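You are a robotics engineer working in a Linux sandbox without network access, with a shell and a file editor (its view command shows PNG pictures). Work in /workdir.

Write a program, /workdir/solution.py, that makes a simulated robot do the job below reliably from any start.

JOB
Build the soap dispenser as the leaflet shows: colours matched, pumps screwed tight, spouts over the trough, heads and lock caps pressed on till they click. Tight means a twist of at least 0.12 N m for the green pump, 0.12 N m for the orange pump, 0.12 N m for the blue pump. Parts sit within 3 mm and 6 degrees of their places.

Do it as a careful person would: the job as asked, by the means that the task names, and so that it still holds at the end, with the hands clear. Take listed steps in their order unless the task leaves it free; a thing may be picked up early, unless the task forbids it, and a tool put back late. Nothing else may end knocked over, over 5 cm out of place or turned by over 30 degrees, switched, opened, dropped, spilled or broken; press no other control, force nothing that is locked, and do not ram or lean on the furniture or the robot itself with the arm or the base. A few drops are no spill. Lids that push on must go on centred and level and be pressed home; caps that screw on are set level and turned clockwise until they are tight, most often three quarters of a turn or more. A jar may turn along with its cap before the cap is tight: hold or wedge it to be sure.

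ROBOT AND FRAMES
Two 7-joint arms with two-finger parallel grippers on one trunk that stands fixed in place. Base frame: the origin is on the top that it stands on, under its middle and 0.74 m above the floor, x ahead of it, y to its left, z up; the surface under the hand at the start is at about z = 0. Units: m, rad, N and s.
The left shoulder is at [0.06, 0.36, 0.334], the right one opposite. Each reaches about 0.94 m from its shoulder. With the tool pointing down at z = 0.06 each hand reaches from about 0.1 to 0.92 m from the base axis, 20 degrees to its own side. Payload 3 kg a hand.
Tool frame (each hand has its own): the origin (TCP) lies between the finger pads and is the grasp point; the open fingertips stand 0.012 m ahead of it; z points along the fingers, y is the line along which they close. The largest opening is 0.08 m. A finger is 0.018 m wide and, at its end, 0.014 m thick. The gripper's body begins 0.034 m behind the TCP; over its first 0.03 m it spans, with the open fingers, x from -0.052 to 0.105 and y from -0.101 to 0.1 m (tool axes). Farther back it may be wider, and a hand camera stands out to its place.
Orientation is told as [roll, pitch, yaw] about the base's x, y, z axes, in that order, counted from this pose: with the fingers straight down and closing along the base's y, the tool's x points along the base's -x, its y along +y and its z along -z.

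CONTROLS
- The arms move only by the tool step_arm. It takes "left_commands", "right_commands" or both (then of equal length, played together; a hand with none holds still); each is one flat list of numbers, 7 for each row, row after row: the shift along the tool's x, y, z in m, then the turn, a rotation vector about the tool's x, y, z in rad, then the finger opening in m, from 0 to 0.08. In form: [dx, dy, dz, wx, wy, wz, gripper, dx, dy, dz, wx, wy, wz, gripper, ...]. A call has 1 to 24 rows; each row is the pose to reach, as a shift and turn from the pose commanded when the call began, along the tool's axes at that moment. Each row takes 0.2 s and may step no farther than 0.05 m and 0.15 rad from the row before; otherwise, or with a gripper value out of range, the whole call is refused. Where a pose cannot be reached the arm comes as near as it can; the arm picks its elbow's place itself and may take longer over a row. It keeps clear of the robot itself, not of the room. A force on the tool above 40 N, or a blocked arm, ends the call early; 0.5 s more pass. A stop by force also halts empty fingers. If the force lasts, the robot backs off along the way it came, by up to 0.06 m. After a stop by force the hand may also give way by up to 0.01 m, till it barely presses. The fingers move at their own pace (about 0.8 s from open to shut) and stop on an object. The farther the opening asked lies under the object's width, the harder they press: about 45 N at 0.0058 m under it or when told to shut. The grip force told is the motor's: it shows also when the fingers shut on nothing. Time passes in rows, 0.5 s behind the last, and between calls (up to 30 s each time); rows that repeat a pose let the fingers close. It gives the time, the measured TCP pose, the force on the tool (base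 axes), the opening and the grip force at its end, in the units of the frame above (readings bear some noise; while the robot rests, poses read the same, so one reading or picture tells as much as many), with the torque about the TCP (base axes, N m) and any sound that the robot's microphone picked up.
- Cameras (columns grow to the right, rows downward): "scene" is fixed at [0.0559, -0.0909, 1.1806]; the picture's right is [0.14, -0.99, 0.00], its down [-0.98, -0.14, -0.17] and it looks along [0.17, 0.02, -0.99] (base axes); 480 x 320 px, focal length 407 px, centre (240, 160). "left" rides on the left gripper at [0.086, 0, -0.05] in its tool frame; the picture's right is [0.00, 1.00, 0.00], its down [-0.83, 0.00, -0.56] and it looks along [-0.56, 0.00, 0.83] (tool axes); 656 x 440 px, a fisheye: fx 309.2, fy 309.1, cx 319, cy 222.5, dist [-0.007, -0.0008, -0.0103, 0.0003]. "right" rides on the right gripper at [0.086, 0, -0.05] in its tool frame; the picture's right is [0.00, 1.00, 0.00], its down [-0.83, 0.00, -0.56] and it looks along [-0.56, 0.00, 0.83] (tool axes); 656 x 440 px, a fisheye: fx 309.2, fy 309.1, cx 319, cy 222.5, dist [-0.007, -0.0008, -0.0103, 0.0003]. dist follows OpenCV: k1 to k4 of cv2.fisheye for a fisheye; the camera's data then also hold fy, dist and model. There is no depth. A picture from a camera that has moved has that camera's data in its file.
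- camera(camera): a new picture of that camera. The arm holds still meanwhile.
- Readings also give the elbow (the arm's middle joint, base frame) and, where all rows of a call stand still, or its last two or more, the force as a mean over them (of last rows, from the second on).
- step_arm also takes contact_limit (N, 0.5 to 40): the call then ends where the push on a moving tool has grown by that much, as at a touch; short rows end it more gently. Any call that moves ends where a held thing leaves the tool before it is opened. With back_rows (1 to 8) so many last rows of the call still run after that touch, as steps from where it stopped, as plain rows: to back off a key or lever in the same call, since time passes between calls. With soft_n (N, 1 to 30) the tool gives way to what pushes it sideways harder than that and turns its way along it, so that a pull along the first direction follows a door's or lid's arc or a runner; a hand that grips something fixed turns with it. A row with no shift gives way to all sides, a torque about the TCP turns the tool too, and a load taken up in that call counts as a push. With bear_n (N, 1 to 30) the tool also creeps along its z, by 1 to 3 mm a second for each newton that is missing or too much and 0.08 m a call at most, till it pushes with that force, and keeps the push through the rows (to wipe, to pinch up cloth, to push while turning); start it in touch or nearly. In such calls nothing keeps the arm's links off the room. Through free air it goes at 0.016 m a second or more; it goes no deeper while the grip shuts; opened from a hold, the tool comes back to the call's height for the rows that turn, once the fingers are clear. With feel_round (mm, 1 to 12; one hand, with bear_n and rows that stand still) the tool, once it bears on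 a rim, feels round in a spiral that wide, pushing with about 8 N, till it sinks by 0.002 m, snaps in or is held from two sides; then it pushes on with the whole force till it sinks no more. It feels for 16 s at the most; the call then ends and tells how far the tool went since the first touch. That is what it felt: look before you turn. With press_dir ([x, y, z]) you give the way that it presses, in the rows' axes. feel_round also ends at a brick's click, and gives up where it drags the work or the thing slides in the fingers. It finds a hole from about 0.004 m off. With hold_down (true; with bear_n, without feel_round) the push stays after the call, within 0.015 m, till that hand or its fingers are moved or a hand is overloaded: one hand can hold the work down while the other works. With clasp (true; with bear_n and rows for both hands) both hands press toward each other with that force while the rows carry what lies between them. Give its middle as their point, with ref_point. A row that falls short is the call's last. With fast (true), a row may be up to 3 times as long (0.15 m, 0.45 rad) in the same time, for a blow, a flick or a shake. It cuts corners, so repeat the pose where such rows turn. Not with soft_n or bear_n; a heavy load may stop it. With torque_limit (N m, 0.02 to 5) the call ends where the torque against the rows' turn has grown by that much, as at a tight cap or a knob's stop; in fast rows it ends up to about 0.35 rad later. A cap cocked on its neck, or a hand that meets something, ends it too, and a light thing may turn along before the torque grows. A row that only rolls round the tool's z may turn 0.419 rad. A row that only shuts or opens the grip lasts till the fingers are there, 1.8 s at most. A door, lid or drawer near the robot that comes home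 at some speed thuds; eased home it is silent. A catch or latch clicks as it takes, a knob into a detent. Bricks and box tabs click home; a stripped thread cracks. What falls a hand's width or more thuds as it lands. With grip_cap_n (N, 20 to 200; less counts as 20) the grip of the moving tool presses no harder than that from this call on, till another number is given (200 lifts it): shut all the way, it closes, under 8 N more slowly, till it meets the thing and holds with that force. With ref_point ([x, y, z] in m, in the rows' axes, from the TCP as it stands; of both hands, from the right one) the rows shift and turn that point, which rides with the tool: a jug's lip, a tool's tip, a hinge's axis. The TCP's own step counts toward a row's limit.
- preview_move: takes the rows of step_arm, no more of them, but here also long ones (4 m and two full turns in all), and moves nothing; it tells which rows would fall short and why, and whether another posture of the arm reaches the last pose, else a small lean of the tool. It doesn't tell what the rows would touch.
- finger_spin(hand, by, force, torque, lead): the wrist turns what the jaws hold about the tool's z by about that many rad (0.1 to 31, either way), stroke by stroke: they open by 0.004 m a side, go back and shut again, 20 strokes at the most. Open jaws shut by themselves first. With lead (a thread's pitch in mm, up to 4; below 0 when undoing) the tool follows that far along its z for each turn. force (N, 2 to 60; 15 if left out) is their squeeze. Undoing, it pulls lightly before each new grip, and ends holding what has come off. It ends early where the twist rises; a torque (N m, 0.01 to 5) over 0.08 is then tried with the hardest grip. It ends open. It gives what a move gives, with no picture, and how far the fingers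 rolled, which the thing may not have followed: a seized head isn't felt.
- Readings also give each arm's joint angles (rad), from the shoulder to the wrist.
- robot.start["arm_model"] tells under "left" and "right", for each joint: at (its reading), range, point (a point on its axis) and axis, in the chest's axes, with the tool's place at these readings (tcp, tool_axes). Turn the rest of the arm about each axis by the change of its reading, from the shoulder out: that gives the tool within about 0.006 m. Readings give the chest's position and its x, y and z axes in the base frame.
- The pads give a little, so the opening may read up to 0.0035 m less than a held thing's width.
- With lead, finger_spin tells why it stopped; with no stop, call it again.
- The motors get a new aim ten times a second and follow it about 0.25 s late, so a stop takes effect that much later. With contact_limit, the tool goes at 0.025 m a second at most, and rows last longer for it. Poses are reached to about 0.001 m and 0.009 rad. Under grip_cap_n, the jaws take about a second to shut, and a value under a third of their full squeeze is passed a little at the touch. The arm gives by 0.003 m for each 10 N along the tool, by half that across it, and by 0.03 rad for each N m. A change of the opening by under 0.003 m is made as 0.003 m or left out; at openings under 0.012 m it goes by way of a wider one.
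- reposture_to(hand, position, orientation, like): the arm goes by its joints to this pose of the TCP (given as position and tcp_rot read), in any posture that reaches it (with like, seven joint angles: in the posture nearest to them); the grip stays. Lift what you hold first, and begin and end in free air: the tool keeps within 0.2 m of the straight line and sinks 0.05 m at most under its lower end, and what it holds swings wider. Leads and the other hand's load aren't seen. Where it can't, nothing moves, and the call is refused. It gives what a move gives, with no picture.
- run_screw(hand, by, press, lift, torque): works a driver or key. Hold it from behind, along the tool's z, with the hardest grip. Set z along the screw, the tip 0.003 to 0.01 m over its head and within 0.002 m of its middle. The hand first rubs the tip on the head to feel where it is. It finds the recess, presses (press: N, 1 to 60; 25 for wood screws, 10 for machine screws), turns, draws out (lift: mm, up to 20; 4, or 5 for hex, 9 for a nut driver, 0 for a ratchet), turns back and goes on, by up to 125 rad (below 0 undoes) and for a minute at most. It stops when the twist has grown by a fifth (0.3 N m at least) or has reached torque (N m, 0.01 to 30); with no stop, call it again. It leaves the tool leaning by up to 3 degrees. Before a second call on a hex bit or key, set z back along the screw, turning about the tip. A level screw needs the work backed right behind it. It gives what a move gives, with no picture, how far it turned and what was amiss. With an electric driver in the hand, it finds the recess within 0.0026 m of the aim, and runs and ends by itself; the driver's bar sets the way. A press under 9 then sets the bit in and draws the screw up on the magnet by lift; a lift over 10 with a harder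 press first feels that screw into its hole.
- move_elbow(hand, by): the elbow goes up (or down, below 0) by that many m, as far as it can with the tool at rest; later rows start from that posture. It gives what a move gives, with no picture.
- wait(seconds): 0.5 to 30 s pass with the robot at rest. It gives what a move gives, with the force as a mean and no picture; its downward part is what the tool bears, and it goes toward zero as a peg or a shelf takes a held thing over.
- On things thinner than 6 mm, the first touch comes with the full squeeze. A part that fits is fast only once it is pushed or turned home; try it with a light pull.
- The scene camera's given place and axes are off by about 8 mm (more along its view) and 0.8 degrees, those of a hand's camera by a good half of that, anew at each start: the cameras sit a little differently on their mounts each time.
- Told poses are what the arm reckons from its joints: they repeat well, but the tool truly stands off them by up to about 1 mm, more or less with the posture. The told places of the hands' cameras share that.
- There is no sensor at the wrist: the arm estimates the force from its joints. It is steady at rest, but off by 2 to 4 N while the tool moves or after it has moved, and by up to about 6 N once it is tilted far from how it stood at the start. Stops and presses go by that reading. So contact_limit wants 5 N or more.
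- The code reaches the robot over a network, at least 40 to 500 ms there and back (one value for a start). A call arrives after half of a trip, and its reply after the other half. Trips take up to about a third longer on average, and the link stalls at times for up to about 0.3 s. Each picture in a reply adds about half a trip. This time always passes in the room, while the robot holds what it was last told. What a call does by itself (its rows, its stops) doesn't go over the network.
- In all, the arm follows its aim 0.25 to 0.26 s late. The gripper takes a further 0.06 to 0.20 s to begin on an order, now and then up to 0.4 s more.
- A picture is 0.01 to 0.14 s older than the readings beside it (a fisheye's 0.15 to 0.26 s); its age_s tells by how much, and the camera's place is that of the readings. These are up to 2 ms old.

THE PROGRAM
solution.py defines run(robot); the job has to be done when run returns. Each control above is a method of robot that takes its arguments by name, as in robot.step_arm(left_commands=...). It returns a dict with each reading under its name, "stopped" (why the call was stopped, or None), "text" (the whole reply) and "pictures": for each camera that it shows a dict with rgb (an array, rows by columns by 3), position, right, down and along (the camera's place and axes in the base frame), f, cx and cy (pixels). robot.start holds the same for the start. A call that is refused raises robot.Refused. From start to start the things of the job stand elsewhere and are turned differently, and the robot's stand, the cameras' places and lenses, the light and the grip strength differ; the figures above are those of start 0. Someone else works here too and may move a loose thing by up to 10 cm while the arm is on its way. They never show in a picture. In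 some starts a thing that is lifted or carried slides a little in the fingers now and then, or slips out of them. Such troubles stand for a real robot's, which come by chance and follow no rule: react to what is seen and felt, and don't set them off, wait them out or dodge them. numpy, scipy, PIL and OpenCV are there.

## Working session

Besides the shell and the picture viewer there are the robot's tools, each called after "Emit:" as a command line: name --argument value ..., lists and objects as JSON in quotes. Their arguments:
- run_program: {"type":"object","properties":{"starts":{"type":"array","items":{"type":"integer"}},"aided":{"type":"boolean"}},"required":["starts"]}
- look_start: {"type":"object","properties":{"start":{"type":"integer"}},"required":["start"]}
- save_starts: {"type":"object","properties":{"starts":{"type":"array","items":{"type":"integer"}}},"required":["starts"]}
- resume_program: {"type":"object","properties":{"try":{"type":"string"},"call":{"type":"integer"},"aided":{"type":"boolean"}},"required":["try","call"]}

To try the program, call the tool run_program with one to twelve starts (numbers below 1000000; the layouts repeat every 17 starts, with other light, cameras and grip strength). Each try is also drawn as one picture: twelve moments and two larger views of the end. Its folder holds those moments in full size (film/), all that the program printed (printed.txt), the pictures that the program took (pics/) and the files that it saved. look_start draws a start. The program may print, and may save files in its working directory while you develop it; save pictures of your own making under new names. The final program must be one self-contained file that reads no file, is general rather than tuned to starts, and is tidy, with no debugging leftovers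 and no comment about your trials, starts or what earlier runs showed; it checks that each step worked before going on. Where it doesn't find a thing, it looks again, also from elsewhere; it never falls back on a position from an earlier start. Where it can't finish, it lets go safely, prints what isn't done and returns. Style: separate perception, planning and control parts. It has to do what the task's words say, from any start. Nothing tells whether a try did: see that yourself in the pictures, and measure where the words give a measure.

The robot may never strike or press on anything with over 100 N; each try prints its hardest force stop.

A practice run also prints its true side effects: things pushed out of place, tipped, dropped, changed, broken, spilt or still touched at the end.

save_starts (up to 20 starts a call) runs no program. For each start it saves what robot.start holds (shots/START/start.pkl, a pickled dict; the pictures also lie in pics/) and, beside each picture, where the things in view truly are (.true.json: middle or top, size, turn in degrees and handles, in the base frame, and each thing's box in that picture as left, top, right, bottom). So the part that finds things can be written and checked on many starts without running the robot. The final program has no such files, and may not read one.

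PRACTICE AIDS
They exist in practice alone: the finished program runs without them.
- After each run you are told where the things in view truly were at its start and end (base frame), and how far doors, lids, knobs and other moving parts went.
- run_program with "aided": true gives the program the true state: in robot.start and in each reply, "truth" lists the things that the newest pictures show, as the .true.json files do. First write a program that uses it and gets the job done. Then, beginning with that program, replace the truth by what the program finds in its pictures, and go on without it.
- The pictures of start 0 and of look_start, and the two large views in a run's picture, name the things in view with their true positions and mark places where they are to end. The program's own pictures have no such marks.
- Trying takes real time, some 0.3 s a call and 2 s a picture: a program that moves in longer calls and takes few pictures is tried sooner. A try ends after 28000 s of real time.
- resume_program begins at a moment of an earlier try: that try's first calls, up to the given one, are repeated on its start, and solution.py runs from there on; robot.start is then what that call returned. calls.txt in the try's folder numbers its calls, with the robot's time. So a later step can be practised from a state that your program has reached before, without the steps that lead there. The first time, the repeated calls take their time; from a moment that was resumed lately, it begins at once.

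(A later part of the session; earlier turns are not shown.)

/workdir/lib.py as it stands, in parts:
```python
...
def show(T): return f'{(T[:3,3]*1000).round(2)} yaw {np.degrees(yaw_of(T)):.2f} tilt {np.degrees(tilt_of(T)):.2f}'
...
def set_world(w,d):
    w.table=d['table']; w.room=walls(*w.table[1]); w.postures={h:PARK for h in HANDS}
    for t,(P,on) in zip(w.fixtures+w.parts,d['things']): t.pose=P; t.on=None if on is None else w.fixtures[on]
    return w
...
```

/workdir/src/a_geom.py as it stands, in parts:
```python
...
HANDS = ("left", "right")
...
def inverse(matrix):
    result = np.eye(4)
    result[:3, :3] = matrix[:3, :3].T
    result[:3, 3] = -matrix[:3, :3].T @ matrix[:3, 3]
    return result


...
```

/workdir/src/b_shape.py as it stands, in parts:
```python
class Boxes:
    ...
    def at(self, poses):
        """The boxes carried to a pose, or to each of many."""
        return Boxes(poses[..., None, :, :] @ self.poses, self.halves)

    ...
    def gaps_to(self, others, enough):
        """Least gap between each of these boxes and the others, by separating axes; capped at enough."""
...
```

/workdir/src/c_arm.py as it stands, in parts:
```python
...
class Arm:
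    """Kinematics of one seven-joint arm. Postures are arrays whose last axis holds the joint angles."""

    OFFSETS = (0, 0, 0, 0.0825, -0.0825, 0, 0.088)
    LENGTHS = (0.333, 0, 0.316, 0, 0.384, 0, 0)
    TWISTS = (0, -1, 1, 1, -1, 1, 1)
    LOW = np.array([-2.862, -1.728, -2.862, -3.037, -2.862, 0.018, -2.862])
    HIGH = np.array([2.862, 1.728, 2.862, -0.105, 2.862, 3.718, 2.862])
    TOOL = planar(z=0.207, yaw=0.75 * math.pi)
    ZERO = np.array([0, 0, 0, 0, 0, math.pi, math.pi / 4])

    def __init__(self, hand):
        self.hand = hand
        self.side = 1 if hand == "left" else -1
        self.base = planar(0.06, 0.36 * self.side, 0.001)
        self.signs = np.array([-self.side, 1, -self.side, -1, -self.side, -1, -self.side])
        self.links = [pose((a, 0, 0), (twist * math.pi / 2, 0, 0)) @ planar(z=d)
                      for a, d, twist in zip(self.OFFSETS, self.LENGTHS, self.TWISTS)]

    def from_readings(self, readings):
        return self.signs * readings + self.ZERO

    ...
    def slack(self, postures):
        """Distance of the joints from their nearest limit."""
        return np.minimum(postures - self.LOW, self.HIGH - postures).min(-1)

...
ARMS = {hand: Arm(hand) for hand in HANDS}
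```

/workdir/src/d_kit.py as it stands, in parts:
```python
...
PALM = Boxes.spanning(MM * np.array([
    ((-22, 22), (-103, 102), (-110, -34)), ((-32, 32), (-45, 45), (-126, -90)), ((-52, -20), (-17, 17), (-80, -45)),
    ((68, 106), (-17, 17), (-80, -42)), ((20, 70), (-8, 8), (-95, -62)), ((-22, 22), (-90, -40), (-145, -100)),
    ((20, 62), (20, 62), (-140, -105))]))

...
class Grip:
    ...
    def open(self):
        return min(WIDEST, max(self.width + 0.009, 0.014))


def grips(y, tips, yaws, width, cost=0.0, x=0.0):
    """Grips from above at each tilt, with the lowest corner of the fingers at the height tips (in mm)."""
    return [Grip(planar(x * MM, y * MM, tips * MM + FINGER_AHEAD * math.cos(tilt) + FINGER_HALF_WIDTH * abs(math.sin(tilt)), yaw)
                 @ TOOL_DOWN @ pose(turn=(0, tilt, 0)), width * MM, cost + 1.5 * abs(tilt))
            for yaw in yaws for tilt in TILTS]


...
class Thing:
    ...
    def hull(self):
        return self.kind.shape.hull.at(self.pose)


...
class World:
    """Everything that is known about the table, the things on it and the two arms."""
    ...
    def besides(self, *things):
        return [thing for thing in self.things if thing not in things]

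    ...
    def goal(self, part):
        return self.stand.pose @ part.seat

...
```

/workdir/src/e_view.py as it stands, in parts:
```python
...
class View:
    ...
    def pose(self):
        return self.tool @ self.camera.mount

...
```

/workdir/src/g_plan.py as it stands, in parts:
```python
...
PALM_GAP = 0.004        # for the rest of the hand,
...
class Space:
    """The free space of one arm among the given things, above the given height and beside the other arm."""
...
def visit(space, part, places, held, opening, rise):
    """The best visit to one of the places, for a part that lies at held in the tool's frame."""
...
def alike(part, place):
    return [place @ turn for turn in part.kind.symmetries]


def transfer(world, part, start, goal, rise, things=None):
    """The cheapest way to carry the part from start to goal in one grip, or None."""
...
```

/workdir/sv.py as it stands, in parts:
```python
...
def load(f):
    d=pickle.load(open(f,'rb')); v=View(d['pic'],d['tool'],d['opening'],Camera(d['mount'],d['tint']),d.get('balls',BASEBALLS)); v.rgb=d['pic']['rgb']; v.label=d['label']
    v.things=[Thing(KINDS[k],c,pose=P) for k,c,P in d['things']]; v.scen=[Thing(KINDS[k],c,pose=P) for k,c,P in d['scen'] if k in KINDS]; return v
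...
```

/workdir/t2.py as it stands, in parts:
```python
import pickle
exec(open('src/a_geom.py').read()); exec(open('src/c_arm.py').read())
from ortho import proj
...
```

```bash
cd /workdir && cat dev/hook.py dev/e9.py dev/e10.py dev/e12.py lib.py t5.py
```

```text
import pickle,time
np.set_printoptions(precision=3,suppress=True,linewidth=170)
def show(T): return f'{(T[:3,3]*1000).round(1)} {np.degrees(turn_of(T)).round(1)}'
_vi=View.__init__
def _vi2(s,picture,*a): _vi(s,picture,*a); s.pic={k:picture[k] for k in('rgb','f','fy','cx','cy','dist')}; s.opening=a[1]
View.__init__=_vi2
_lk=Hand.look
def _lk2(s): v=_lk(s); v.side=s.name; return v
Hand.look=_lk2
def vdict(v): return dict(pic=v.pic,tool=v.tool,mount=v.camera.mount,tint=v.camera.table_tint,balls=v.balls,hand=v.side,opening=v.opening)
def wdict(w): return dict(table=w.table,things=[(t.pose,None if t.on is None else w.fixtures.index(t.on)) for t in w.fixtures+w.parts])
_loc=locate; NL=[0]
def locate(w,views):
    before=wdict(w); d=_loc(w,views); NL[0]+=1
    pickle.dump(dict(views=[vdict(v) for v in views],before=before,after=wdict(w)),open(f'locate{NL[0]}.pkl','wb'))
    print('locate',len(views),'doubt',[str(t) for t in d]); return d
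_cal=calibrate
def calibrate(t,g,V,sc):
    f,M=_cal(t,g,V,sc)
    if f.support>0.5: print('cal',len(V),round(f.support,2),show(inverse(V[0].camera.mount)@M))
    return f,M
def miss(H,tool,pts):
    return np.linalg.norm((apply(H.pose,pts)-apply(tool,pts))[:,:2],axis=1).max()
def steer(H,tool,pts,tol=0.0003):
    H.move(tool); out=[]
    for k in range(6):
        m=miss(H,tool,pts); out.append(round(m*1000,2))
        if m<tol: break
        D=tool@inverse(H.pose); D=blend(H.aim,D@H.aim,0.6); H.move(D)
    print('   steer',out)
def pick(w,HS,p,T):
    H=HS[T.hand]
    for o in HS.values():
        if o is not H and np.abs(w.postures[o.name]-PARK).max()>0.1: o.travel(PARK)
    H.travel(T.take.posture); H.open_to(0.08); v=H.look(); sc=w.besides(p)
    f=fit(p,T.take.place,[v],spread(2,2,0.5,0,0,1.5*(p.kind.turns<9)),sc); keep(v,f'pre {p}',[(p,f.pose)],sc)
    print('  pre',show(inverse(T.take.place)@f.pose),round(f.support,2),f.count)
    D=f.pose@inverse(T.take.place); tools=[D@t for t in T.take.tools]
    H.open_to(T.grip.open); H.move(tools[1]); ok=H.move(tools[0],contact_limit=8)
    H.opening=0; H.play([H.aim]); print('  grip',ok,H.width,H.force,show(inverse(tools[0])@H.pose))
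    H.part=p; H.held=inverse(T.grip.tool); H.move(tools[1],step=0.01); H.move(tools[2]); print('  lifted',H.stopped,H.width,H.force)
    return H
def measure(w,H,p,target,label):
    v=H.look(); sc=w.besides(p)
    f=fit(p,H.pose@H.held,[v],spread(1.0,0.4,0.5,0.3,0.7,0.3),sc,pivot=H.pose); D=f.pose@inverse(H.pose@H.held)
    print('  inhand',show(inverse(H.pose)@D@H.pose),round(f.support,2),f.count); p.pose=f.pose
    g=fit(target,target.pose,[v],spread(1,1,1,0.2,0.2,0.3*(target.kind.turns<9)),w.besides(target))
    print('  target',show(inverse(target.pose)@g.pose),round(g.support,2),g.count); keep(v,f'{label} {p}',[(p,f.pose),(target,g.pose)],w.besides(target,p))
    return inverse(H.pose)@f.pose,g.pose
def put(w,H,p,T,goal,target):
    H.travel(T.leave.posture); rel=inverse(target.pose)@T.leave.place
    held,tp=measure(w,H,p,target,'hover'); tool=tp@rel@inverse(held)
    H.move(raised(tool,p.kind.entry+0.012)); 
    held,tp=measure(w,H,p,target,'near'); tool=tp@rel@inverse(held); H.held=held
    lo,hi=p.kind.shape.outline.bounds(); pts=apply(held,[(lo[0,0],0,0),(hi[0,0],0,0)])
    steer(H,raised(tool,p.kind.entry+0.002),pts)
    ok=H.move(raised(H.aim,-p.kind.entry-0.005),step=0.004,contact_limit=8)
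    print('  down',ok,show(inverse(tp@rel)@H.pose@held),H.force,H.torque,'|',H.text.split('\n')[0][:200])
    return tp@rel,tool
def feel(H,goal,n=12):
    H.play([H.aim]*3,bear_n=n,feel_round=3,press_dir=floats(-H.aim[2,:3])); H.aim=H.pose
    print('  feel',show(inverse(goal)@H.pose@H.held),H.force,'|',H.text)
def release(w,H,p,T,place):
    H.open_to(T.grip.open); H.part=None; p.pose=place
    D=H.aim@inverse(T.leave.tools[0]); H.move(*[D@t for t in T.leave.tools[1:]])
def install(w,HS,p,goal=None,last=True):
    seat=goal is None; goal=w.stand.pose@p.seat if seat else goal
    T=transfer(w,p,p.pose,goal,p.kind.entry); print('==',p,T.hand,round(T.grip.cost,2))
    H=pick(w,HS,p,T); g,tool=put(w,H,p,T,goal,w.stand)
    if (H.pose@H.held)[2,3]-g[2,3]>0.002: feel(H,g)
    release(w,H,p,T,goal); p.seated=seat
    v=H.look(); f=fit(p,goal,[v],spread(1,1,1,1,1,1),w.besides(p)); keep(v,f'done {p}',[(p,f.pose)],w.besides(p)); print('  done',show(inverse(goal)@f.pose),round(f.support,2))
def begin(robot):
    w=stub_world(); HS={h:Hand(robot,w,h) for h in HANDS}
    for h,H in HS.items(): H.camera=CAL[h]
    return w,HS
def run(robot):
    w,HS=begin(robot)
    L=HS['left']; L.move(raised(L.aim,0.1))
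    for H in HS.values(): H.travel(PARK)
    for p in w.parts[:4]: install(w,HS,p)
    install(w,HS,w.parts[7],goal=planar(0.40,0.16,0,1.6))
    for p in w.parts[4:8]: install(w,HS,p)
    for H in HS.values(): H.travel(PARK)
def brief(H):
    keys=('clock','sound','stop','went','spin','turn','click','mean force','torque','fingers')
    return ' | '.join(l for l in H.text.split('\n') if not l.startswith(('left' if H.name=='right' else 'right','chest')) and not any(k in l for k in('joint','elbow','_position','tcp_rot','contact_force')))
def state(w,n):
    for p in w.parts[:n]: p.pose=w.stand.pose@p.seat; p.seated=True
def refit(w,H,label):
    v=H.look(); g=fit(w.stand,w.stand.pose,[v],spread(2,2,1,0.2,0.2,1),w.besides(w.stand)); print('  stand',show(g.pose),round(g.support,2),g.count)
    if g.count>60: w.move_stand(planar(*g.pose[:2,3],0,yaw_of(g.pose)))
    L=[]
    for p in w.parts[4:]:
        if p.seated:
            f=fit(p,p.pose,[v],spread(1,1,2,0.5,0.5,0.5*(p.kind.turns<9)),w.besides(p)); L.append((p,f.pose))
            print('    ',p,show(inverse(w.stand.pose@p.seat)@f.pose),round(f.support,2),f.count)
    keep(v,label,[(w.stand,g.pose)]+L,w.things)
def overview(w,H,label,yaws=(0,90,180,270)):
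    S=Space(w,H.name,w.things); c=apply(w.stand.pose,(0,0,0.07)); best=[]
    for yaw in yaws:
        T=looking_at(c,0.22,np.radians(yaw)+yaw_of(w.stand.pose),0.45,H.camera.mount); k=S.course([T])
        if k and S.gap(hand_boxes(0.08),[T])[0]>0.02: best.append((k[0],k[1][-1]))
    H.open_to(0.08); H.travel(min(best,key=lambda b:b[0])[1]); refit(w,H,label)
def hover(w,H,p,T,target):
    H.travel(T.leave.posture); rel=inverse(target.pose)@T.leave.place
    held,tp=measure(w,H,p,target,'hover'); tool=tp@rel@inverse(held); H.held=held
    return tp@rel,tool
def rel(H,g): return show(inverse(g)@H.pose@H.held)
def snap(w,HS,p,target):
    goal=w.stand.pose@p.seat; T=transfer(w,p,p.pose,goal,p.kind.entry); print('==',p,T.hand,round(T.grip.cost,2))
    H=pick(w,HS,p,T); g,tool=hover(w,H,p,T,target)
    steer(H,raised(tool,p.kind.entry+0.004),H.held[None,:3,3])
    ok=H.move(raised(H.aim,-p.kind.entry-0.008),step=0.004,contact_limit=6); print('  touch',ok,rel(H,g),brief(H))
    for n in (8,15,22,30):
        H.play([H.aim]*5,bear_n=n,press_dir=floats(-H.aim[2,:3])); print('  bear',n,rel(H,g),brief(H)); H.aim=H.pose
    release(w,H,p,T,g); p.seated=True; return H
def run(robot):
    w,HS=begin(robot); w.stand.pose=planar(0.285,-0.114,0,np.radians(-97)); state(w,8); R=HS['right']
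    overview(w,R,'over')
    for p in w.parts[8:10]: H=snap(w,HS,p,w.parts[7])
    overview(w,H,'over')
    p=w.part(PUMP,'orange'); b=w.part(BOTTLE,'orange')
    goal=w.stand.pose@p.seat; T=transfer(w,p,p.pose,goal,p.kind.entry); print('==',p,T.hand,round(T.grip.cost,2))
    H=pick(w,HS,p,T); g,tool=hover(w,H,p,T,b)
    steer(H,raised(tool,p.kind.entry+0.004),H.held[None,:3,3])
    H.move(raised(tool,0.03),step=0.01,contact_limit=6); print(brief(H)); held,tp=measure(w,H,p,b,'near')
    steer(H,raised(tool,0.02),H.held[None,:3,3])
    ok=H.move(raised(H.aim,-0.025),step=0.004,contact_limit=6); print('  touch',ok,rel(H,g),brief(H))
def tq(H): return f"yaw {np.degrees(yaw_of(H.pose@TOOL_DOWN)):.1f} z {H.pose[2,3]*1000:.1f} Tz {H.torque[2]:.2f} Fz {H.force[2]:.1f} w {H.width} {H.heard} {H.stopped or ''}"[:110]
_r=Hand._read
def _read2(s,r): _r(s,r); s.heard=r.get('heard','')
Hand._read=_read2
def screw(w,H,p):
    centre=p.pose@planar(z=0.016)@TOOL_DOWN
    centre=min([centre,centre@planar(yaw=math.pi)],key=lambda t:angle_between(t,H.aim))
    H.move(raised(centre,0.04)); H.open_to(0.04); half=0.9; sunk=0; lead=0.0032/2/math.pi
    for k in range(12):
        H.move(centre@planar(z=sunk,yaw=-half),contact_limit=8 if k==0 else 20); H.opening=0; H.play([H.aim]); a=tq(H)
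        ok=H.play([centre@planar(z=sunk+lead*t,yaw=t-half) for t in np.linspace(0,2*half,13)[1:]],torque_limit=0.2); b=tq(H); H.open_to(0.04); print(k,a,'|',b,'|',tq(H)); sunk+=2*half*lead
        if not ok: break
    H.move(raised(H.aim,0.04))
def run(robot):
    w,HS=begin(robot); w.stand.pose=planar(0.2851,-0.114,0,np.radians(-97.5)); state(w,10); H=HS['right']
    p=w.part(PUMP,'orange'); p.pose=raised(w.stand.pose@p.seat,0.001); p.seated=True
    p=w.part(PUMP,'green'); b=w.part(BOTTLE,'green')
    goal=w.stand.pose@p.seat; T=transfer(w,p,p.pose,goal,p.kind.entry); print('==',p,T.hand,round(T.grip.cost,2))
    H=pick(w,HS,p,T); g,tool=hover(w,H,p,T,b)
    H.move(raised(tool,p.kind.entry+0.004)); H.move(raised(tool,0.02),step=0.01,contact_limit=6)
    ok=H.move(raised(H.aim,-0.025),step=0.004,contact_limit=6); print('  touch',ok,rel(H,g))
    p.pose=raised(g,0.0075); H.open_to(0.04); H.part=None; H.move(raised(H.aim,0.04)); p.seated=True
    screw(w,H,p); p.pose=raised(g,0.001)
    overview(w,H,'over')
    for c in ('orange','green'):
        h=w.part(HEAD,c); h.seat=raised(h.seat,0.001); snap(w,HS,h,w.part(PUMP,c))
    overview(w,HS['right'],'over')
import glob,pickle,time,sys,warnings
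import numpy as np
for _f in sorted(glob.glob('/workdir/src/*.py')): exec(compile(open(_f).read(),_f,'exec'))
DEBUG=False
np.set_printoptions(precision=4,suppress=True,linewidth=170)
BASEBALLS=np.array([(0.06,y,z,0.08) for y in(-.36,.36) for z in(0.05,0.14,0.22,0.3)])
def told(p):
    T=np.eye(4); T[:3,:3]=Rotation.from_matrix(np.c_[p['right'],p['down'],p['along']]).as_matrix(); T[:3,3]=p['position']; return T
def oldview(run,n,mount=None,opening=0.08):
    d=pickle.load(open(f'{run}/{n}.pkl','rb')); p=d['pic']; tool=np.eye(4); tool[:3,3],tool[:3,:3]=d['pose']
    M=np.eye(4); M[:3,:3]=np.c_[(0,1,0),(-0.8267,0,-0.5627),(-0.5627,0,0.8267)]; M[:3,:3]=Rotation.from_matrix(M[:3,:3]).as_matrix(); M[:3,3]=(0.086,0,-0.05)
    v=View(p,told(p)@inverse(M),opening,Camera(M,None) if mount is None else mount,BASEBALLS); v.rgb=p['rgb']
    if v.camera.table_tint is None: v.camera.table_tint=mode_tint(v)
    v.x=0; v.name=n; v.truth=d.get('truth'); return v
def show(T): return f'{(T[:3,3]*1000).round(2)} yaw {np.degrees(yaw_of(T)):.2f} tilt {np.degrees(tilt_of(T)):.2f}'
def overlay(items,size=(480,360),cols=4,name='pics/a.png',pad=12,whole=False):
    """items: (view,[(kind,pose)...],scenery,label)"""
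    ims=[]
    for v,things,scen,label in items:
        uvs=[v.project(EdgeScan(k,P,v,scen,2).points) for k,P in things]; uv=np.vstack(uvs+[np.zeros((0,2))])
        if not len(uv) or whole: lo,hi=np.array([0,0.]),np.array([656,440.])
        else: lo,hi=uv.min(0)-pad,uv.max(0)+pad
        sc=min(size[0]/(hi-lo)[0],size[1]/(hi-lo)[1]); c=(lo+hi)/2
        M=np.array([[-sc,0,size[0]/2+sc*c[0]],[0,-sc,size[1]/2+sc*c[1]]])
        im=cv2.warpAffine(v.rgb,M,size,flags=cv2.INTER_CUBIC); im=(255*(im/255.)**0.7).astype(np.uint8)
        for u,col in zip(uvs,itertools.cycle([(255,0,60),(255,255,0),(0,255,255)])):
            for q in u@M[:,:2].T+M[:,2]: cv2.circle(im,(int(q[0]*16),int(q[1]*16)),12,col,-1,cv2.LINE_AA,4)
        cv2.putText(im,label,(3,14),0,0.5,(255,255,0)); ims.append(im)
    cols=min(cols,len(ims))
    while len(ims)%cols: ims.append(ims[0]*0)
    cv2.imwrite(name,np.vstack([np.hstack(ims[i:i+cols]) for i in range(0,len(ims),cols)])[...,::-1])

def mode_tint(v):
    t=v.raw_tint[20:-20:3,100:-100:3].reshape(-1,2); c=np.median(t,0)
    for r in(0.1,0.06,0.04,0.03,0.03): c=t[np.linalg.norm(t-c,axis=1)<r].mean(0)
    return c

def views_of(f,told=False):
    cams={}; V=[]
    for d in pickle.load(open(f,'rb')):
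        cam=cams.setdefault(d['hand'],Camera(d['told'] if told else d['mount'],d['tint']))
        v=View(d['pic'],d['tool'],0.08,cam,d['balls']); v.rgb=d['pic']['rgb']; v.side=d['hand']; V.append(v)
    return V

def survey_views(run):
    cams={}; out={}
    for f in ('mid','cal_left','cal_right','high'):
        out[f]=[]
        for d in pickle.load(open(f'{run}/{f}.pkl','rb')):
            cam=cams.setdefault(d['hand'],Camera(d['mount'],d['tint']))
            if f.startswith('cal'): cam.mount=d['mount']
            v=View(d['pic'],d['tool'],0.08,cam,d['balls']); v.rgb=d['pic']['rgb']; v.side=d['hand']; out[f].append(v)
    return out
def srun(i): return sorted(glob.glob(f'runs/02[0-2]_start{i}/mid.pkl'))[-1][:-8]
def set_world(w,d):
    w.table=d['table']; w.room=walls(*w.table[1]); w.postures={h:PARK for h in HANDS}
    for t,(P,on) in zip(w.fixtures+w.parts,d['things']): t.pose=P; t.on=None if on is None else w.fixtures[on]
    return w
def mkviews(L):
    cams={}; V=[]
    for d in L:
        v=View(d['pic'],d['tool'],d.get('opening',0.08),cams.setdefault(d['hand'],Camera(d['mount'],d['tint'])),d['balls']); v.rgb=d['pic']['rgb']; v.side=d['hand']; V.append(v)
    return V
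def wdict(w): return dict(table=w.table,things=[(t.pose,None if t.on is None else w.fixtures.index(t.on)) for t in w.fixtures+w.parts])
Ls=pickle.load(open('/workdir/layouts.pkl','rb'))
def err(i,t):
    o=[]
    if t.pose is None: return (999,0)
    for k,c,P in Ls[i%17]:
        if k==t.kind.name and c==t.colour:
            D=inverse(P)@t.pose; o.append((np.linalg.norm(D[:3,3])*1000,0 if t.kind.turns==ROUND else np.degrees(wrap(yaw_of(D),2*math.pi/t.kind.turns))))
    return min(o) if o else (-1,0)
def errs(i,w): return ' '.join(f'{t}!{e[0]:.0f}/{e[1]:.0f}' for t in w.fixtures+w.parts for e in[err(i,t)] if e[0]>2.5 or abs(e[1])>2.5)
from lib import *
exec(open('dev/stub0.py').read())
w=stub_world(); w.postures={h:PARK for h in HANDS}; print(ARMS['left'].tool(PARK))
for p in w.parts:
    t=time.time(); goal=w.stand.pose@p.seat; T=transfer(w,p,p.pose,goal,p.kind.entry)
    if T:
        g=T.grip.tool; t1=time.time()-t; t=time.time()
        S=Space(w,T.hand,w.things); p1=S.path(T.take.posture,hand_boxes(0.08)); w.postures[T.hand]=T.take.posture
        S=Space(w,T.hand,w.besides(p)); p2=S.path(T.leave.posture,hand_boxes(T.grip.width,p,inverse(g))); w.postures[T.hand]=PARK
        print(p,T.hand,'gripcost',round(T.grip.cost,2),round(T.take.cost,2),round(T.leave.cost,2),T.take.posture.round(2),T.leave.posture.round(2),p1 and len(p1),p2 and len(p2),round(t1,1),round(time.time()-t,1))
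    else: print(p,'NONE',time.time()-t)
    p.pose=goal; p.seated=True
```

```bash
cd /workdir && cat > t20.py <<'E'
from lib import *
d=pickle.load(open('shots/0/start.pkl','rb'))
for h in HANDS:
    m=d['arm_model'][h]; print(h, type(m), m.keys() if isinstance(m,dict) else '')
    J=m['joints'] if isinstance(m,dict) and 'joints' in m else m
    r=np.array([j['range'] for j in J]); print(r.T)
    A=ARMS[h]; q=np.sort([A.from_readings(r[:,0]),A.from_readings(r[:,1])],axis=0); print(q)
    print(A.from_readings(np.array(d[h+'_joint angles'])))
print([k for k in d])
E
python t20.py; cat both.sh
```

```text
left <class 'dict'> dict_keys(['at', 'range', 'point', 'axis', 'slides', 'tcp', 'tool_axes'])
#!/bin/bash
# both.sh script "args1" "args2"
export OMP_NUM_THREADS=1 OPENBLAS_NUM_THREADS=1
python3 $1 $2 > o1.txt 2>&1 & python3 $1 $3 > o2.txt 2>&1; wait; cat o1.txt o2.txtTraceback (most recent call last):
  File "/workdir/t20.py", line 6, in <module>
    r=np.array([j['range'] for j in J]); print(r.T)
                ~^^^^^^^^^
TypeError: string indices must be integers, not 'str'
```

```bash
cd /workdir && cat > t20.py <<'E'
from lib import *
d=pickle.load(open('shots/0/start.pkl','rb'))
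for h in HANDS:
    m=d['arm_model'][h]
    r=np.array(m['range']); print(h,'range',r.T); print('at',m['at']); print('slides',m['slides'])
    A=ARMS[h]; q=np.sort([A.from_readings(r[:,0]),A.from_readings(r[:,1])],axis=0); print(q)
    print(A.from_readings(np.array(d[h+'_joint angles'])))
    print(np.array(m['axis'])); print(np.array(m['point']))
print([k for k in d])
E
python t20.py
```

```text
left range [[-2.8623 -1.7279 -2.8623  0.1047 -2.8623 -0.576  -3.6477]
 [ 2.8623  1.7279  2.8623  3.0369  2.8623  3.1241  2.0769]]
at [0.30578, 0.38572, 0.07156, 1.66574, -0.02967, 1.09135, 0.38589]
slides [False, False, False, False, False, False, False]
[[-2.8623 -1.7279 -2.8623 -3.0369 -2.8623  0.0175 -1.2915]
 [ 2.8623  1.7279  2.8623 -0.1047  2.8623  3.7176  4.4331]]
[-0.305   0.386  -0.072  -1.665   0.03    2.0506  0.3994]
[[ 0.      0.     -1.    ]
 [ 0.301   0.9536  0.    ]
 [-0.3588  0.1133 -0.9265]
 [ 0.3635  0.9312 -0.0269]
 [-0.8218  0.3341  0.4614]
 [ 0.3763  0.9265 -0.0005]
 [ 0.0004  0.0004  1.    ]]
[[0.06   0.36   0.    ]
 [0.06   0.36   0.    ]
 [0.1734 0.3242 0.2928]
 [0.2443 0.2956 0.2618]
 [0.5961 0.1553 0.1578]
 [0.5961 0.1553 0.1578]
 [0.6776 0.1221 0.0508]]
right range [[-2.8623 -1.7279 -2.8623  0.1047 -2.8623 -0.576  -3.6477]
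 [ 2.8623  1.7279  2.8623  3.0369  2.8623  3.1241  2.0769]]
at [-0.23143, -0.47072, 0.02199, 2.56947, 0.01117, 1.04214, -0.21729]
slides [False, False, False, False, False, False, False]
[[-2.8623 -1.7279 -2.8623 -3.0369 -2.8623  0.0175 -2.8623]
 [ 2.8623  1.7279  2.8623 -0.1047  2.8623  3.7176  2.8623]]
[-0.232  -0.471   0.023  -2.569   0.01    2.0996  0.5674]
[[ 0.      0.      1.    ]
 [ 0.2294  0.9733  0.    ]
 [-0.4414  0.104   0.8913]
 [ 0.2103  0.9776 -0.01  ]
 [ 0.8434 -0.1866 -0.5039]
 [ 0.2158  0.9764 -0.0003]
 [ 0.0005 -0.0004 -1.    ]]
[[ 0.06   -0.36    0.    ]
 [ 0.06   -0.36    0.    ]
 [-0.0795 -0.3271  0.2817]
 [-0.0075 -0.3422  0.3191]
 [ 0.3571 -0.4219  0.1969]
 [ 0.3571 -0.4219  0.1969]
 [ 0.4431 -0.441   0.0899]]
['stopped', 'text', 'clock', 'left_position', 'left_tcp_rot', 'left_contact_force', 'left_torque', 'left_gripper_width', 'left_gripper_force', 'left_joint angles', 'left_elbow', 'right_position', 'right_tcp_rot', 'right_contact_force', 'right_torque', 'right_gripper_width', 'right_gripper_force', 'right_joint angles', 'right_elbow', 'chest position', 'chest axes', 'pictures', 'arm_model']
```

```bash
cd /workdir && ls runs | tail -30 && ls runs/022_start26 runs/022_start26/film && python -c "
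import cv2
a=cv2.imread('start0/pics/000_scene.png'); print(a.shape)
cv2.imwrite('pics/a.png',cv2.resize(a,None,fx=2.5,fy=2.5,interpolation=cv2.INTER_CUBIC))"
```

```text
010_start1
011_start0
012_start0
013_start0
014_start0
015_start0
016_start0
017_start1
017_start3
018_start3
019_start2
020_start1
020_start3
020_start4
021_start0
021_start1
021_start2
021_start5
021_start6
021_start7
021_start8
022_start26
022_start27
022_start28
022_start29
022_start30
022_start31
022_start32
022_start33
022_start6
runs/022_start26:
calls.txt
film
film.png
locate1.pkl
pics
printed.txt
solution.py

runs/022_start26/film:
00_0s.png
01_13s.png
02_37s.png
03_49s.png
04_61s.png
05_76s.png
06_94s.png
07_107s.png
08_119s.png
09_136s.png
10_162s.png
11_199s.png
(320, 480, 3)
```

View /workdir/pics/a.png

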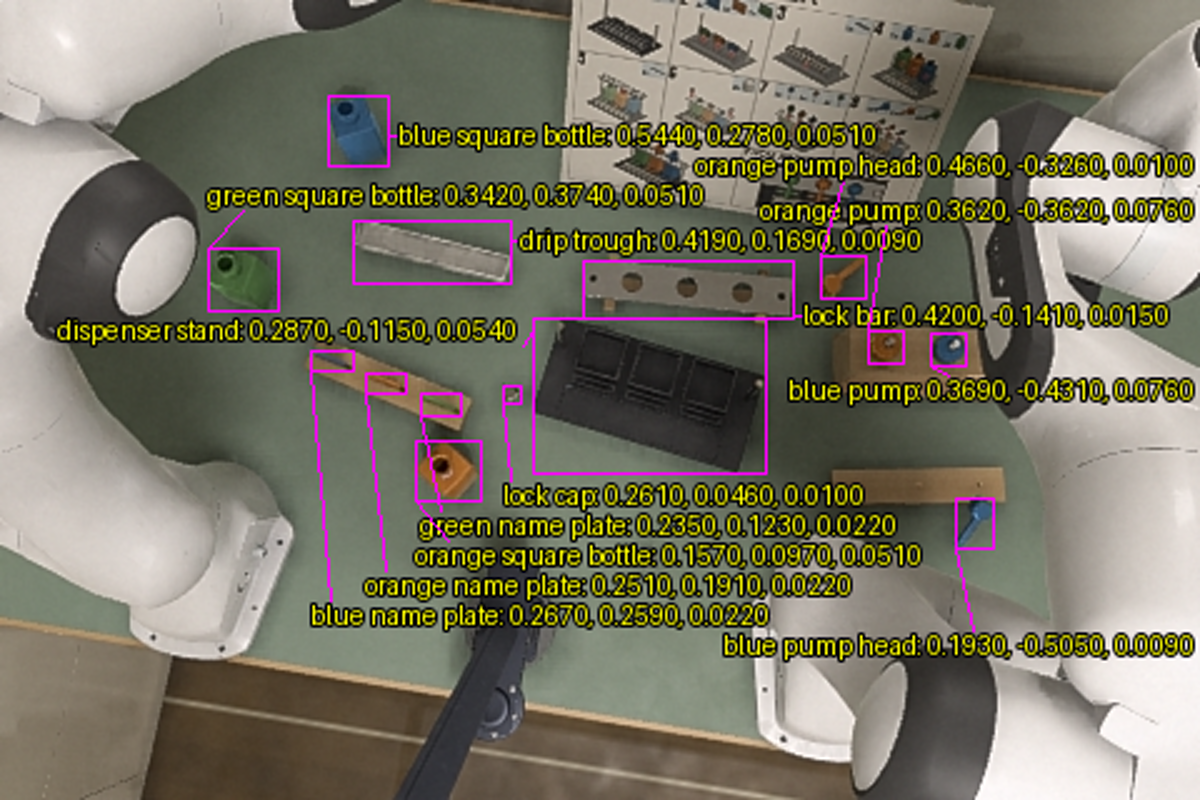

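```bash
cd /workdir && python -c "
import cv2,glob,numpy as np
f=sorted(glob.glob('runs/022_start26/film/*.png')); a=[cv2.imread(x) for x in (f[1],f[11])]; print(a[0].shape)
cv2.imwrite('pics/a.png',np.hstack(a))"
```

```text
(400, 640, 3)
```

View /workdir/pics/a.png

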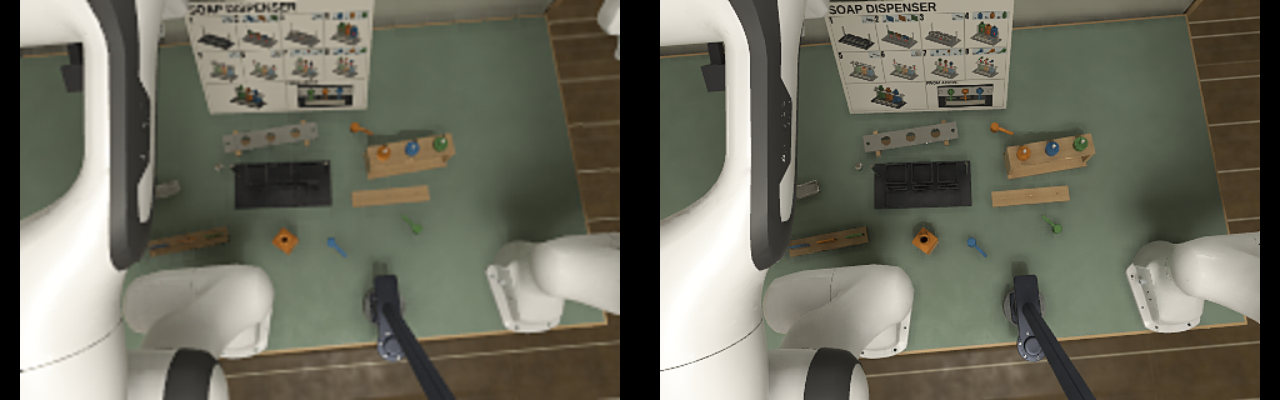

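```bash
cd /workdir
python - <<'E'
import re
p='src/c_arm.py'; s=open(p).read()
s=s.replace('''    LOW = np.array([-2.862, -1.728, -2.862, -3.037, -2.862, 0.018, -2.862])
    HIGH = np.array([2.862, 1.728, 2.862, -0.105, 2.862, 3.718, 2.862])
''','''    READING_RANGE = np.array([(-2.862, -1.728, -2.862, 0.105, -2.862, -0.576, -3.647),
                              (2.862, 1.728, 2.862, 3.037, 2.862, 3.124, 2.077)])
''')
s=s.replace('''        self.links = [pose(''','''        self.low, self.high = np.sort(self.from_readings(self.READING_RANGE), axis=0)
        self.links = [pose(''')
s=s.replace('self.LOW','self.low').replace('self.HIGH','self.high')
open(p,'w').write(s)
p='src/d_kit.py'; s=open(p).read()
s=s.replace("((20, 62), (20, 62), (-140, -105))]))","((-90, -40), (-22, 22), (-145, -100))]))")
open(p,'w').write(s)
E
grep -n "LOW\|HIGH" src/*.py
cat > t21.py <<'E'
from lib import *
for i in map(int,sys.argv[1:]):
    w=set_world(World(),pickle.load(open(f'found{i}.pkl','rb'))); out=[]; t=time.time()
    for p in w.parts:
        T=transfer(w,p,p.pose,w.goal(p),p.kind.entry)
        out.append(f"{p.kind.name.split()[-1][:4]}:"+(f"{T.hand[0]}{T.cost:.1f}" if T else 'NONE'))
        p.pose=w.goal(p); p.on=w.stand
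    print(i,' '.join(out),round(time.time()-t),flush=True)
E
time ./both.sh t21.py "0 1 2 3 4 5 6 7" "8 9 10 11 12 13 14 15 16"
```

```text
0 plat:r1.8 plat:r0.7 plat:r1.2 trou:l0.4 bott:r0.8 bott:r0.7 bott:l0.2 bar:NONE cap:r0.6 cap:l0.6 pump:r0.5 pump:l0.6 pump:r0.9 head:r1.1 head:r2.0 head:r2.0 32
1 plat:NONE plat:l4.4 plat:l5.8 trou:NONE bott:l3.3 bott:l2.0 bott:l1.5 bar:NONE cap:l1.5 cap:r3.9 pump:r0.9 pump:r0.6 pump:r0.3 head:l5.0 head:r1.2 head:r0.4 39
2 plat:r0.6 plat:r1.4 plat:l5.4 trou:r0.5 bott:r2.2 bott:r0.3 bott:l0.3 bar:NONE cap:r0.7 cap:l0.3 pump:r0.8 pump:l0.2 pump:l0.5 head:NONE head:l1.7 head:l0.4 24
3 plat:l0.9 plat:l0.4 plat:l3.7 trou:r2.3 bott:l0.2 bott:l0.2 bott:l0.6 bar:l0.5 cap:NONE cap:l0.7 pump:r0.9 pump:r1.1 pump:r1.2 head:r1.1 head:r2.1 head:NONE 31
4 plat:r0.7 plat:r0.4 plat:r0.8 trou:l0.5 bott:l0.2 bott:l0.9 bott:l0.4 bar:NONE cap:l0.7 cap:r2.1 pump:r0.8 pump:r0.5 pump:r0.4 head:l1.7 head:r1.0 head:r0.4 14
5 plat:r0.8 plat:r1.2 plat:r6.2 trou:r1.5 bott:r0.6 bott:l0.4 bott:l0.3 bar:l0.3 cap:r0.9 cap:l1.1 pump:r0.8 pump:l0.2 pump:l0.7 head:r3.3 head:r2.9 head:r1.6 20
6 plat:l2.1 plat:l1.8 plat:l1.4 trou:l1.9 bott:l1.7 bott:l1.0 bott:l0.8 bar:NONE cap:NONE cap:l0.9 pump:r0.8 pump:r0.3 pump:r0.3 head:r0.7 head:r2.0 head:r0.6 16
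7 plat:r0.6 plat:r1.1 plat:r1.9 trou:NONE bott:r0.3 bott:r0.3 bott:l2.5 bar:NONE cap:l0.6 cap:l1.4 pump:r0.3 pump:r0.4 pump:r0.5 head:l0.9 head:l1.3 head:r0.8 8
8 plat:l0.4 plat:l0.4 plat:l1.2 trou:NONE bott:l0.2 bott:l0.2 bott:l0.4 bar:l0.5 cap:l1.0 cap:r1.4 pump:r0.8 pump:r1.2 pump:r1.2 head:r2.3 head:r1.2 head:NONE 25
9 plat:l7.0 plat:l2.9 plat:l2.3 trou:NONE bott:l0.8 bott:r1.7 bott:l0.5 bar:NONE cap:l1.1 cap:l1.1 pump:r0.4 pump:r0.2 pump:r0.3 head:l0.8 head:NONE head:r0.5 15
10 plat:r0.5 plat:r1.3 plat:l2.4 trou:NONE bott:r0.3 bott:l0.3 bott:l0.3 bar:NONE cap:l0.4 cap:l0.5 pump:r0.5 pump:r0.8 pump:r0.8 head:r4.0 head:l1.2 head:l1.0 15
11 plat:r0.9 plat:l3.1 plat:r4.5 trou:r0.7 bott:l0.4 bott:r0.3 bott:l0.3 bar:NONE cap:l0.4 cap:l0.2 pump:r0.7 pump:r0.4 pump:r0.6 head:l0.9 head:l1.9 head:l1.5 13
12 plat:l0.8 plat:NONE plat:l2.9 trou:l1.2 bott:l0.2 bott:l0.3 bott:l1.3 bar:NONE cap:r2.5 cap:r1.2 pump:r0.8 pump:r1.2 pump:r1.2 head:r3.8 head:r3.7 head:r1.1 32
13 plat:l6.9 plat:l2.5 plat:l5.0 trou:l1.2 bott:l1.1 bott:l0.9 bott:l2.3 bar:NONE cap:r1.2 cap:NONE pump:r0.8 pump:r0.3 pump:l0.4 head:NONE head:l2.3 head:l0.6 23
14 plat:l6.8 plat:l2.3 plat:l1.7 trou:r0.6 bott:l0.8 bott:l2.4 bott:l0.3 bar:NONE cap:r1.0 cap:l0.9 pump:r0.3 pump:r0.3 pump:l0.3 head:r3.6 head:l0.5 head:r0.5 12
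15 plat:r0.6 plat:l1.8 plat:l2.7 trou:l0.7 bott:l2.3 bott:l0.3 bott:l0.4 bar:NONE cap:l0.8 cap:l0.3 pump:r0.6 pump:r0.9 pump:r1.1 head:NONE head:r1.9 head:l1.7 21
16 plat:l3.5 plat:l2.0 plat:l1.7 trou:l1.9 bott:l0.9 bott:l0.8 bott:l0.5 bar:NONE cap:l1.9 cap:l2.3 pump:r0.3 pump:r0.2 pump:r0.2 head:r0.4 head:r0.6 head:r2.0 15
real	3m3.506s
user	5m51.091s
sys	0m2.262s
```

```bash
cd /workdir && cat > t22.py <<'E'
from lib import *
def sides(w,p,things,place,rise):
    o=[]
    for hand in HANDS:
        S=Space(w,hand,things); r=[]
        for g in p.kind.grips:
            held=inverse(g.tool)
            if PALM.gaps_to(p.kind.shape.hull.at(held), 0.01).min() < PALM_GAP: continue
            v=visit(S,p,alike(p,place),held,g.open,rise)
            if v: r.append((round(v.cost+g.cost,1),p.kind.grips.index(g)))
        o.append(f'{hand[0]}{len(r)}'+(f'{min(r)}' if r else ''))
    return ' '.join(o)
cases={0:[7],1:[0,3,7],2:[7,13],3:[8,15],4:[7],6:[7,8],7:[3,7],8:[3,15],9:[3,7,14],10:[3,7],11:[7],12:[1,7],13:[7,9,13],14:[7],15:[7,13],16:[7]}
for i in map(int,sys.argv[1:]):
    for k in cases.get(i,[]):
        w=set_world(World(),pickle.load(open(f'found{i}.pkl','rb'))); p=w.parts[k]
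        first=sides(w,p,w.besides(p),p.pose,p.kind.lift)
        for q in w.parts[:k]: q.pose=w.goal(q); q.on=w.stand
        print(i,p,show(p.pose),'| first',first,'| take',sides(w,p,w.besides(p),p.pose,p.kind.lift),'| leave',sides(w,p,w.besides(p),w.goal(p),p.kind.entry),flush=True)
E
time ./both.sh t22.py "0 1 2 3 4 5 6 7" "8 9 10 11 12 13 14 15 16"
```

```text
0 lock bar [ 419.7  -141.06   13.3 ] yaw 93.21 tilt 0.00 | first l5(np.float64(0.1), 0) r5(np.float64(0.2), 0) | take l0 r0 | leave l4(np.float64(0.1), 0) r4(np.float64(0.3), 0)
1 green name plate [159.51 501.02   7.55] yaw 91.56 tilt 0.00 | first l1(np.float64(5.2), 8) r0 | take l1(np.float64(5.2), 8) r0 | leave l1(np.float64(5.4), 7) r1(np.float64(1.6), 2)
1 trough [226.39 611.91   0.76] yaw 93.78 tilt 0.00 | first l2(np.float64(0.9), 2) r0 | take l4(np.float64(0.9), 2) r0 | leave l0 r0
1 lock bar [403.5  254.72  12.4 ] yaw 86.29 tilt 0.00 | first l5(np.float64(0.4), 0) r5(np.float64(0.2), 0) | take l0 r0 | leave l3(np.float64(1.8), 3) r4(np.float64(0.4), 0)
2 lock bar [452.99 -12.84  13.1 ] yaw 82.40 tilt 0.00 | first l5(np.float64(0.3), 0) r5(np.float64(0.3), 0) | take l0 r0 | leave l4(np.float64(0.1), 0) r4(np.float64(0.2), 0)
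2 green pump head [ 235.94 -418.8     1.39] yaw 173.64 tilt 0.00 | first l0 r0 | take l0 r0 | leave l55(np.float64(0.1), 0) r53(np.float64(0.1), 0)
3 lock cap [ 183.57 -335.75    0.99] yaw 0.00 tilt 0.00 | first l0 r0 | take l0 r0 | leave l14(np.float64(0.1), 0) r14(np.float64(0.6), 0)
3 blue pump head [ 145.87 -447.01    0.2 ] yaw -23.23 tilt 0.00 | first l0 r0 | take l0 r0 | leave l35(np.float64(0.2), 0) r30(np.float64(1.1), 3)
4 lock bar [ 475.54 -128.79   12.52] yaw 84.90 tilt 0.00 | first l0 r0 | take l0 r0 | leave l4(np.float64(0.1), 0) r4(np.float64(0.4), 0)
6 lock bar [476.96 298.67  12.47] yaw 86.62 tilt 0.00 | first l3(np.float64(0.3), 0) r3(np.float64(0.7), 0) | take l0 r0 | leave l4(np.float64(0.7), 0) r4(np.float64(0.1), 0)
6 lock cap [717.05 175.16   0.05] yaw 0.00 tilt 0.00 | first l0 r0 | take l0 r0 | leave l14(np.float64(0.7), 0) r12(np.float64(0.8), 2)
7 trough [115.84  24.52  -0.93] yaw 75.74 tilt 0.00 | first l0 r0 | take l0 r0 | leave l8(np.float64(0.2), 0) r8(np.float64(0.5), 7)
7 lock bar [ 414.84 -133.51   12.58] yaw 90.55 tilt 0.00 | first l5(np.float64(0.3), 0) r5(np.float64(0.4), 0) | take l0 r0 | leave l4(np.float64(0.1), 0) r4(np.float64(0.2), 0)
8 trough [479.75  12.28   1.1 ] yaw 173.50 tilt 0.00 | first l0 r0 | take l0 r0 | leave l3(np.float64(0.9), 2) r4(np.float64(1.8), 0)
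8 blue pump head [ 114.5  -238.44   -0.73] yaw -155.78 tilt 0.00 | first l0 r1(np.float64(3.4), 54) | take l0 r1(np.float64(3.4), 54) | leave l34(np.float64(0.1), 0) r30(np.float64(1.1), 3)
9 trough [323.55 586.24  -1.37] yaw 103.42 tilt 0.00 | first l8(np.float64(0.5), 7) r0 | take l8(np.float64(0.5), 7) r0 | leave l0 r0
9 lock bar [455.9  247.62  12.5 ] yaw 94.32 tilt 0.00 | first l4(np.float64(0.3), 0) r3(np.float64(0.3), 0) | take l0 r0 | leave l4(np.float64(0.6), 0) r4(np.float64(0.1), 0)
9 orange pump head [464.51  24.31   0.97] yaw -26.64 tilt 0.00 | first l0 r0 | take l0 r0 | leave l54(np.float64(0.5), 0) r49(np.float64(0.1), 0)
10 trough [299.71 138.34   0.42] yaw 116.47 tilt 0.00 | first l0 r0 | take l0 r0 | leave l7(np.float64(0.2), 0) r7(np.float64(0.9), 0)
10 lock bar [ 461.23 -154.14   13.78] yaw 81.95 tilt 0.00 | first l5(np.float64(0.3), 0) r5(np.float64(0.4), 0) | take l0 r0 | leave l4(np.float64(0.1), 0) r4(np.float64(0.3), 0)
11 lock bar [459.71 -55.85  12.9 ] yaw 93.12 tilt 0.00 | first l0 r0 | take l0 r0 | leave l4(np.float64(0.1), 0) r4(np.float64(0.2), 0)
12 orange name plate [ 93.03 -29.72   4.8 ] yaw 81.75 tilt 0.00 | first l0 r0 | take l0 r0 | leave l11(np.float64(0.1), 0) r11(np.float64(1.5), 0)
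12 lock bar [ 424.48 -221.54   11.84] yaw 84.28 tilt 0.00 | first l5(np.float64(0.1), 0) r5(np.float64(0.2), 0) | take l0 r0 | leave l4(np.float64(0.1), 0) r3(np.float64(1.3), 1)
13 lock bar [456.7  212.67  11.79] yaw 84.15 tilt 0.00 | first l0 r0 | take l0 r0 | leave l4(np.float64(0.6), 0) r4(np.float64(0.1), 0)
13 lock cap [700.24 -89.38   0.06] yaw 0.00 tilt 0.00 | first l0 r0 | take l0 r0 | leave l14(np.float64(0.2), 0) r14(np.float64(0.1), 0)
13 green pump head [ 477.02 -135.61   -0.72] yaw 10.27 tilt 0.00 | first l0 r0 | take l0 r0 | leave l46(np.float64(0.8), 1) r48(np.float64(0.1), 0)
14 lock bar [435.17 157.71  12.69] yaw 86.15 tilt 0.00 | first l5(np.float64(0.2), 0) r5(np.float64(0.1), 0) | take l0 r0 | leave l4(np.float64(0.3), 0) r4(np.float64(0.1), 0)
15 lock bar [466.99 -83.27  13.29] yaw 91.37 tilt 0.00 | first l0 r0 | take l0 r0 | leave l4(np.float64(0.1), 0) r4(np.float64(0.6), 0)
15 green pump head [ 113.21 -477.2    -0.52] yaw 18.50 tilt 0.00 | first l0 r0 | take l0 r0 | leave l55(np.float64(0.1), 0) r53(np.float64(0.2), 0)
16 lock bar [456.49 246.72  13.13] yaw 86.57 tilt 0.00 | first l4(np.float64(0.3), 0) r4(np.float64(0.3), 0) | take l0 r0 | leave l4(np.float64(0.6), 0) r4(np.float64(0.1), 0)
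real	0m20.720s
user	0m40.339s
sys	0m0.229s
```

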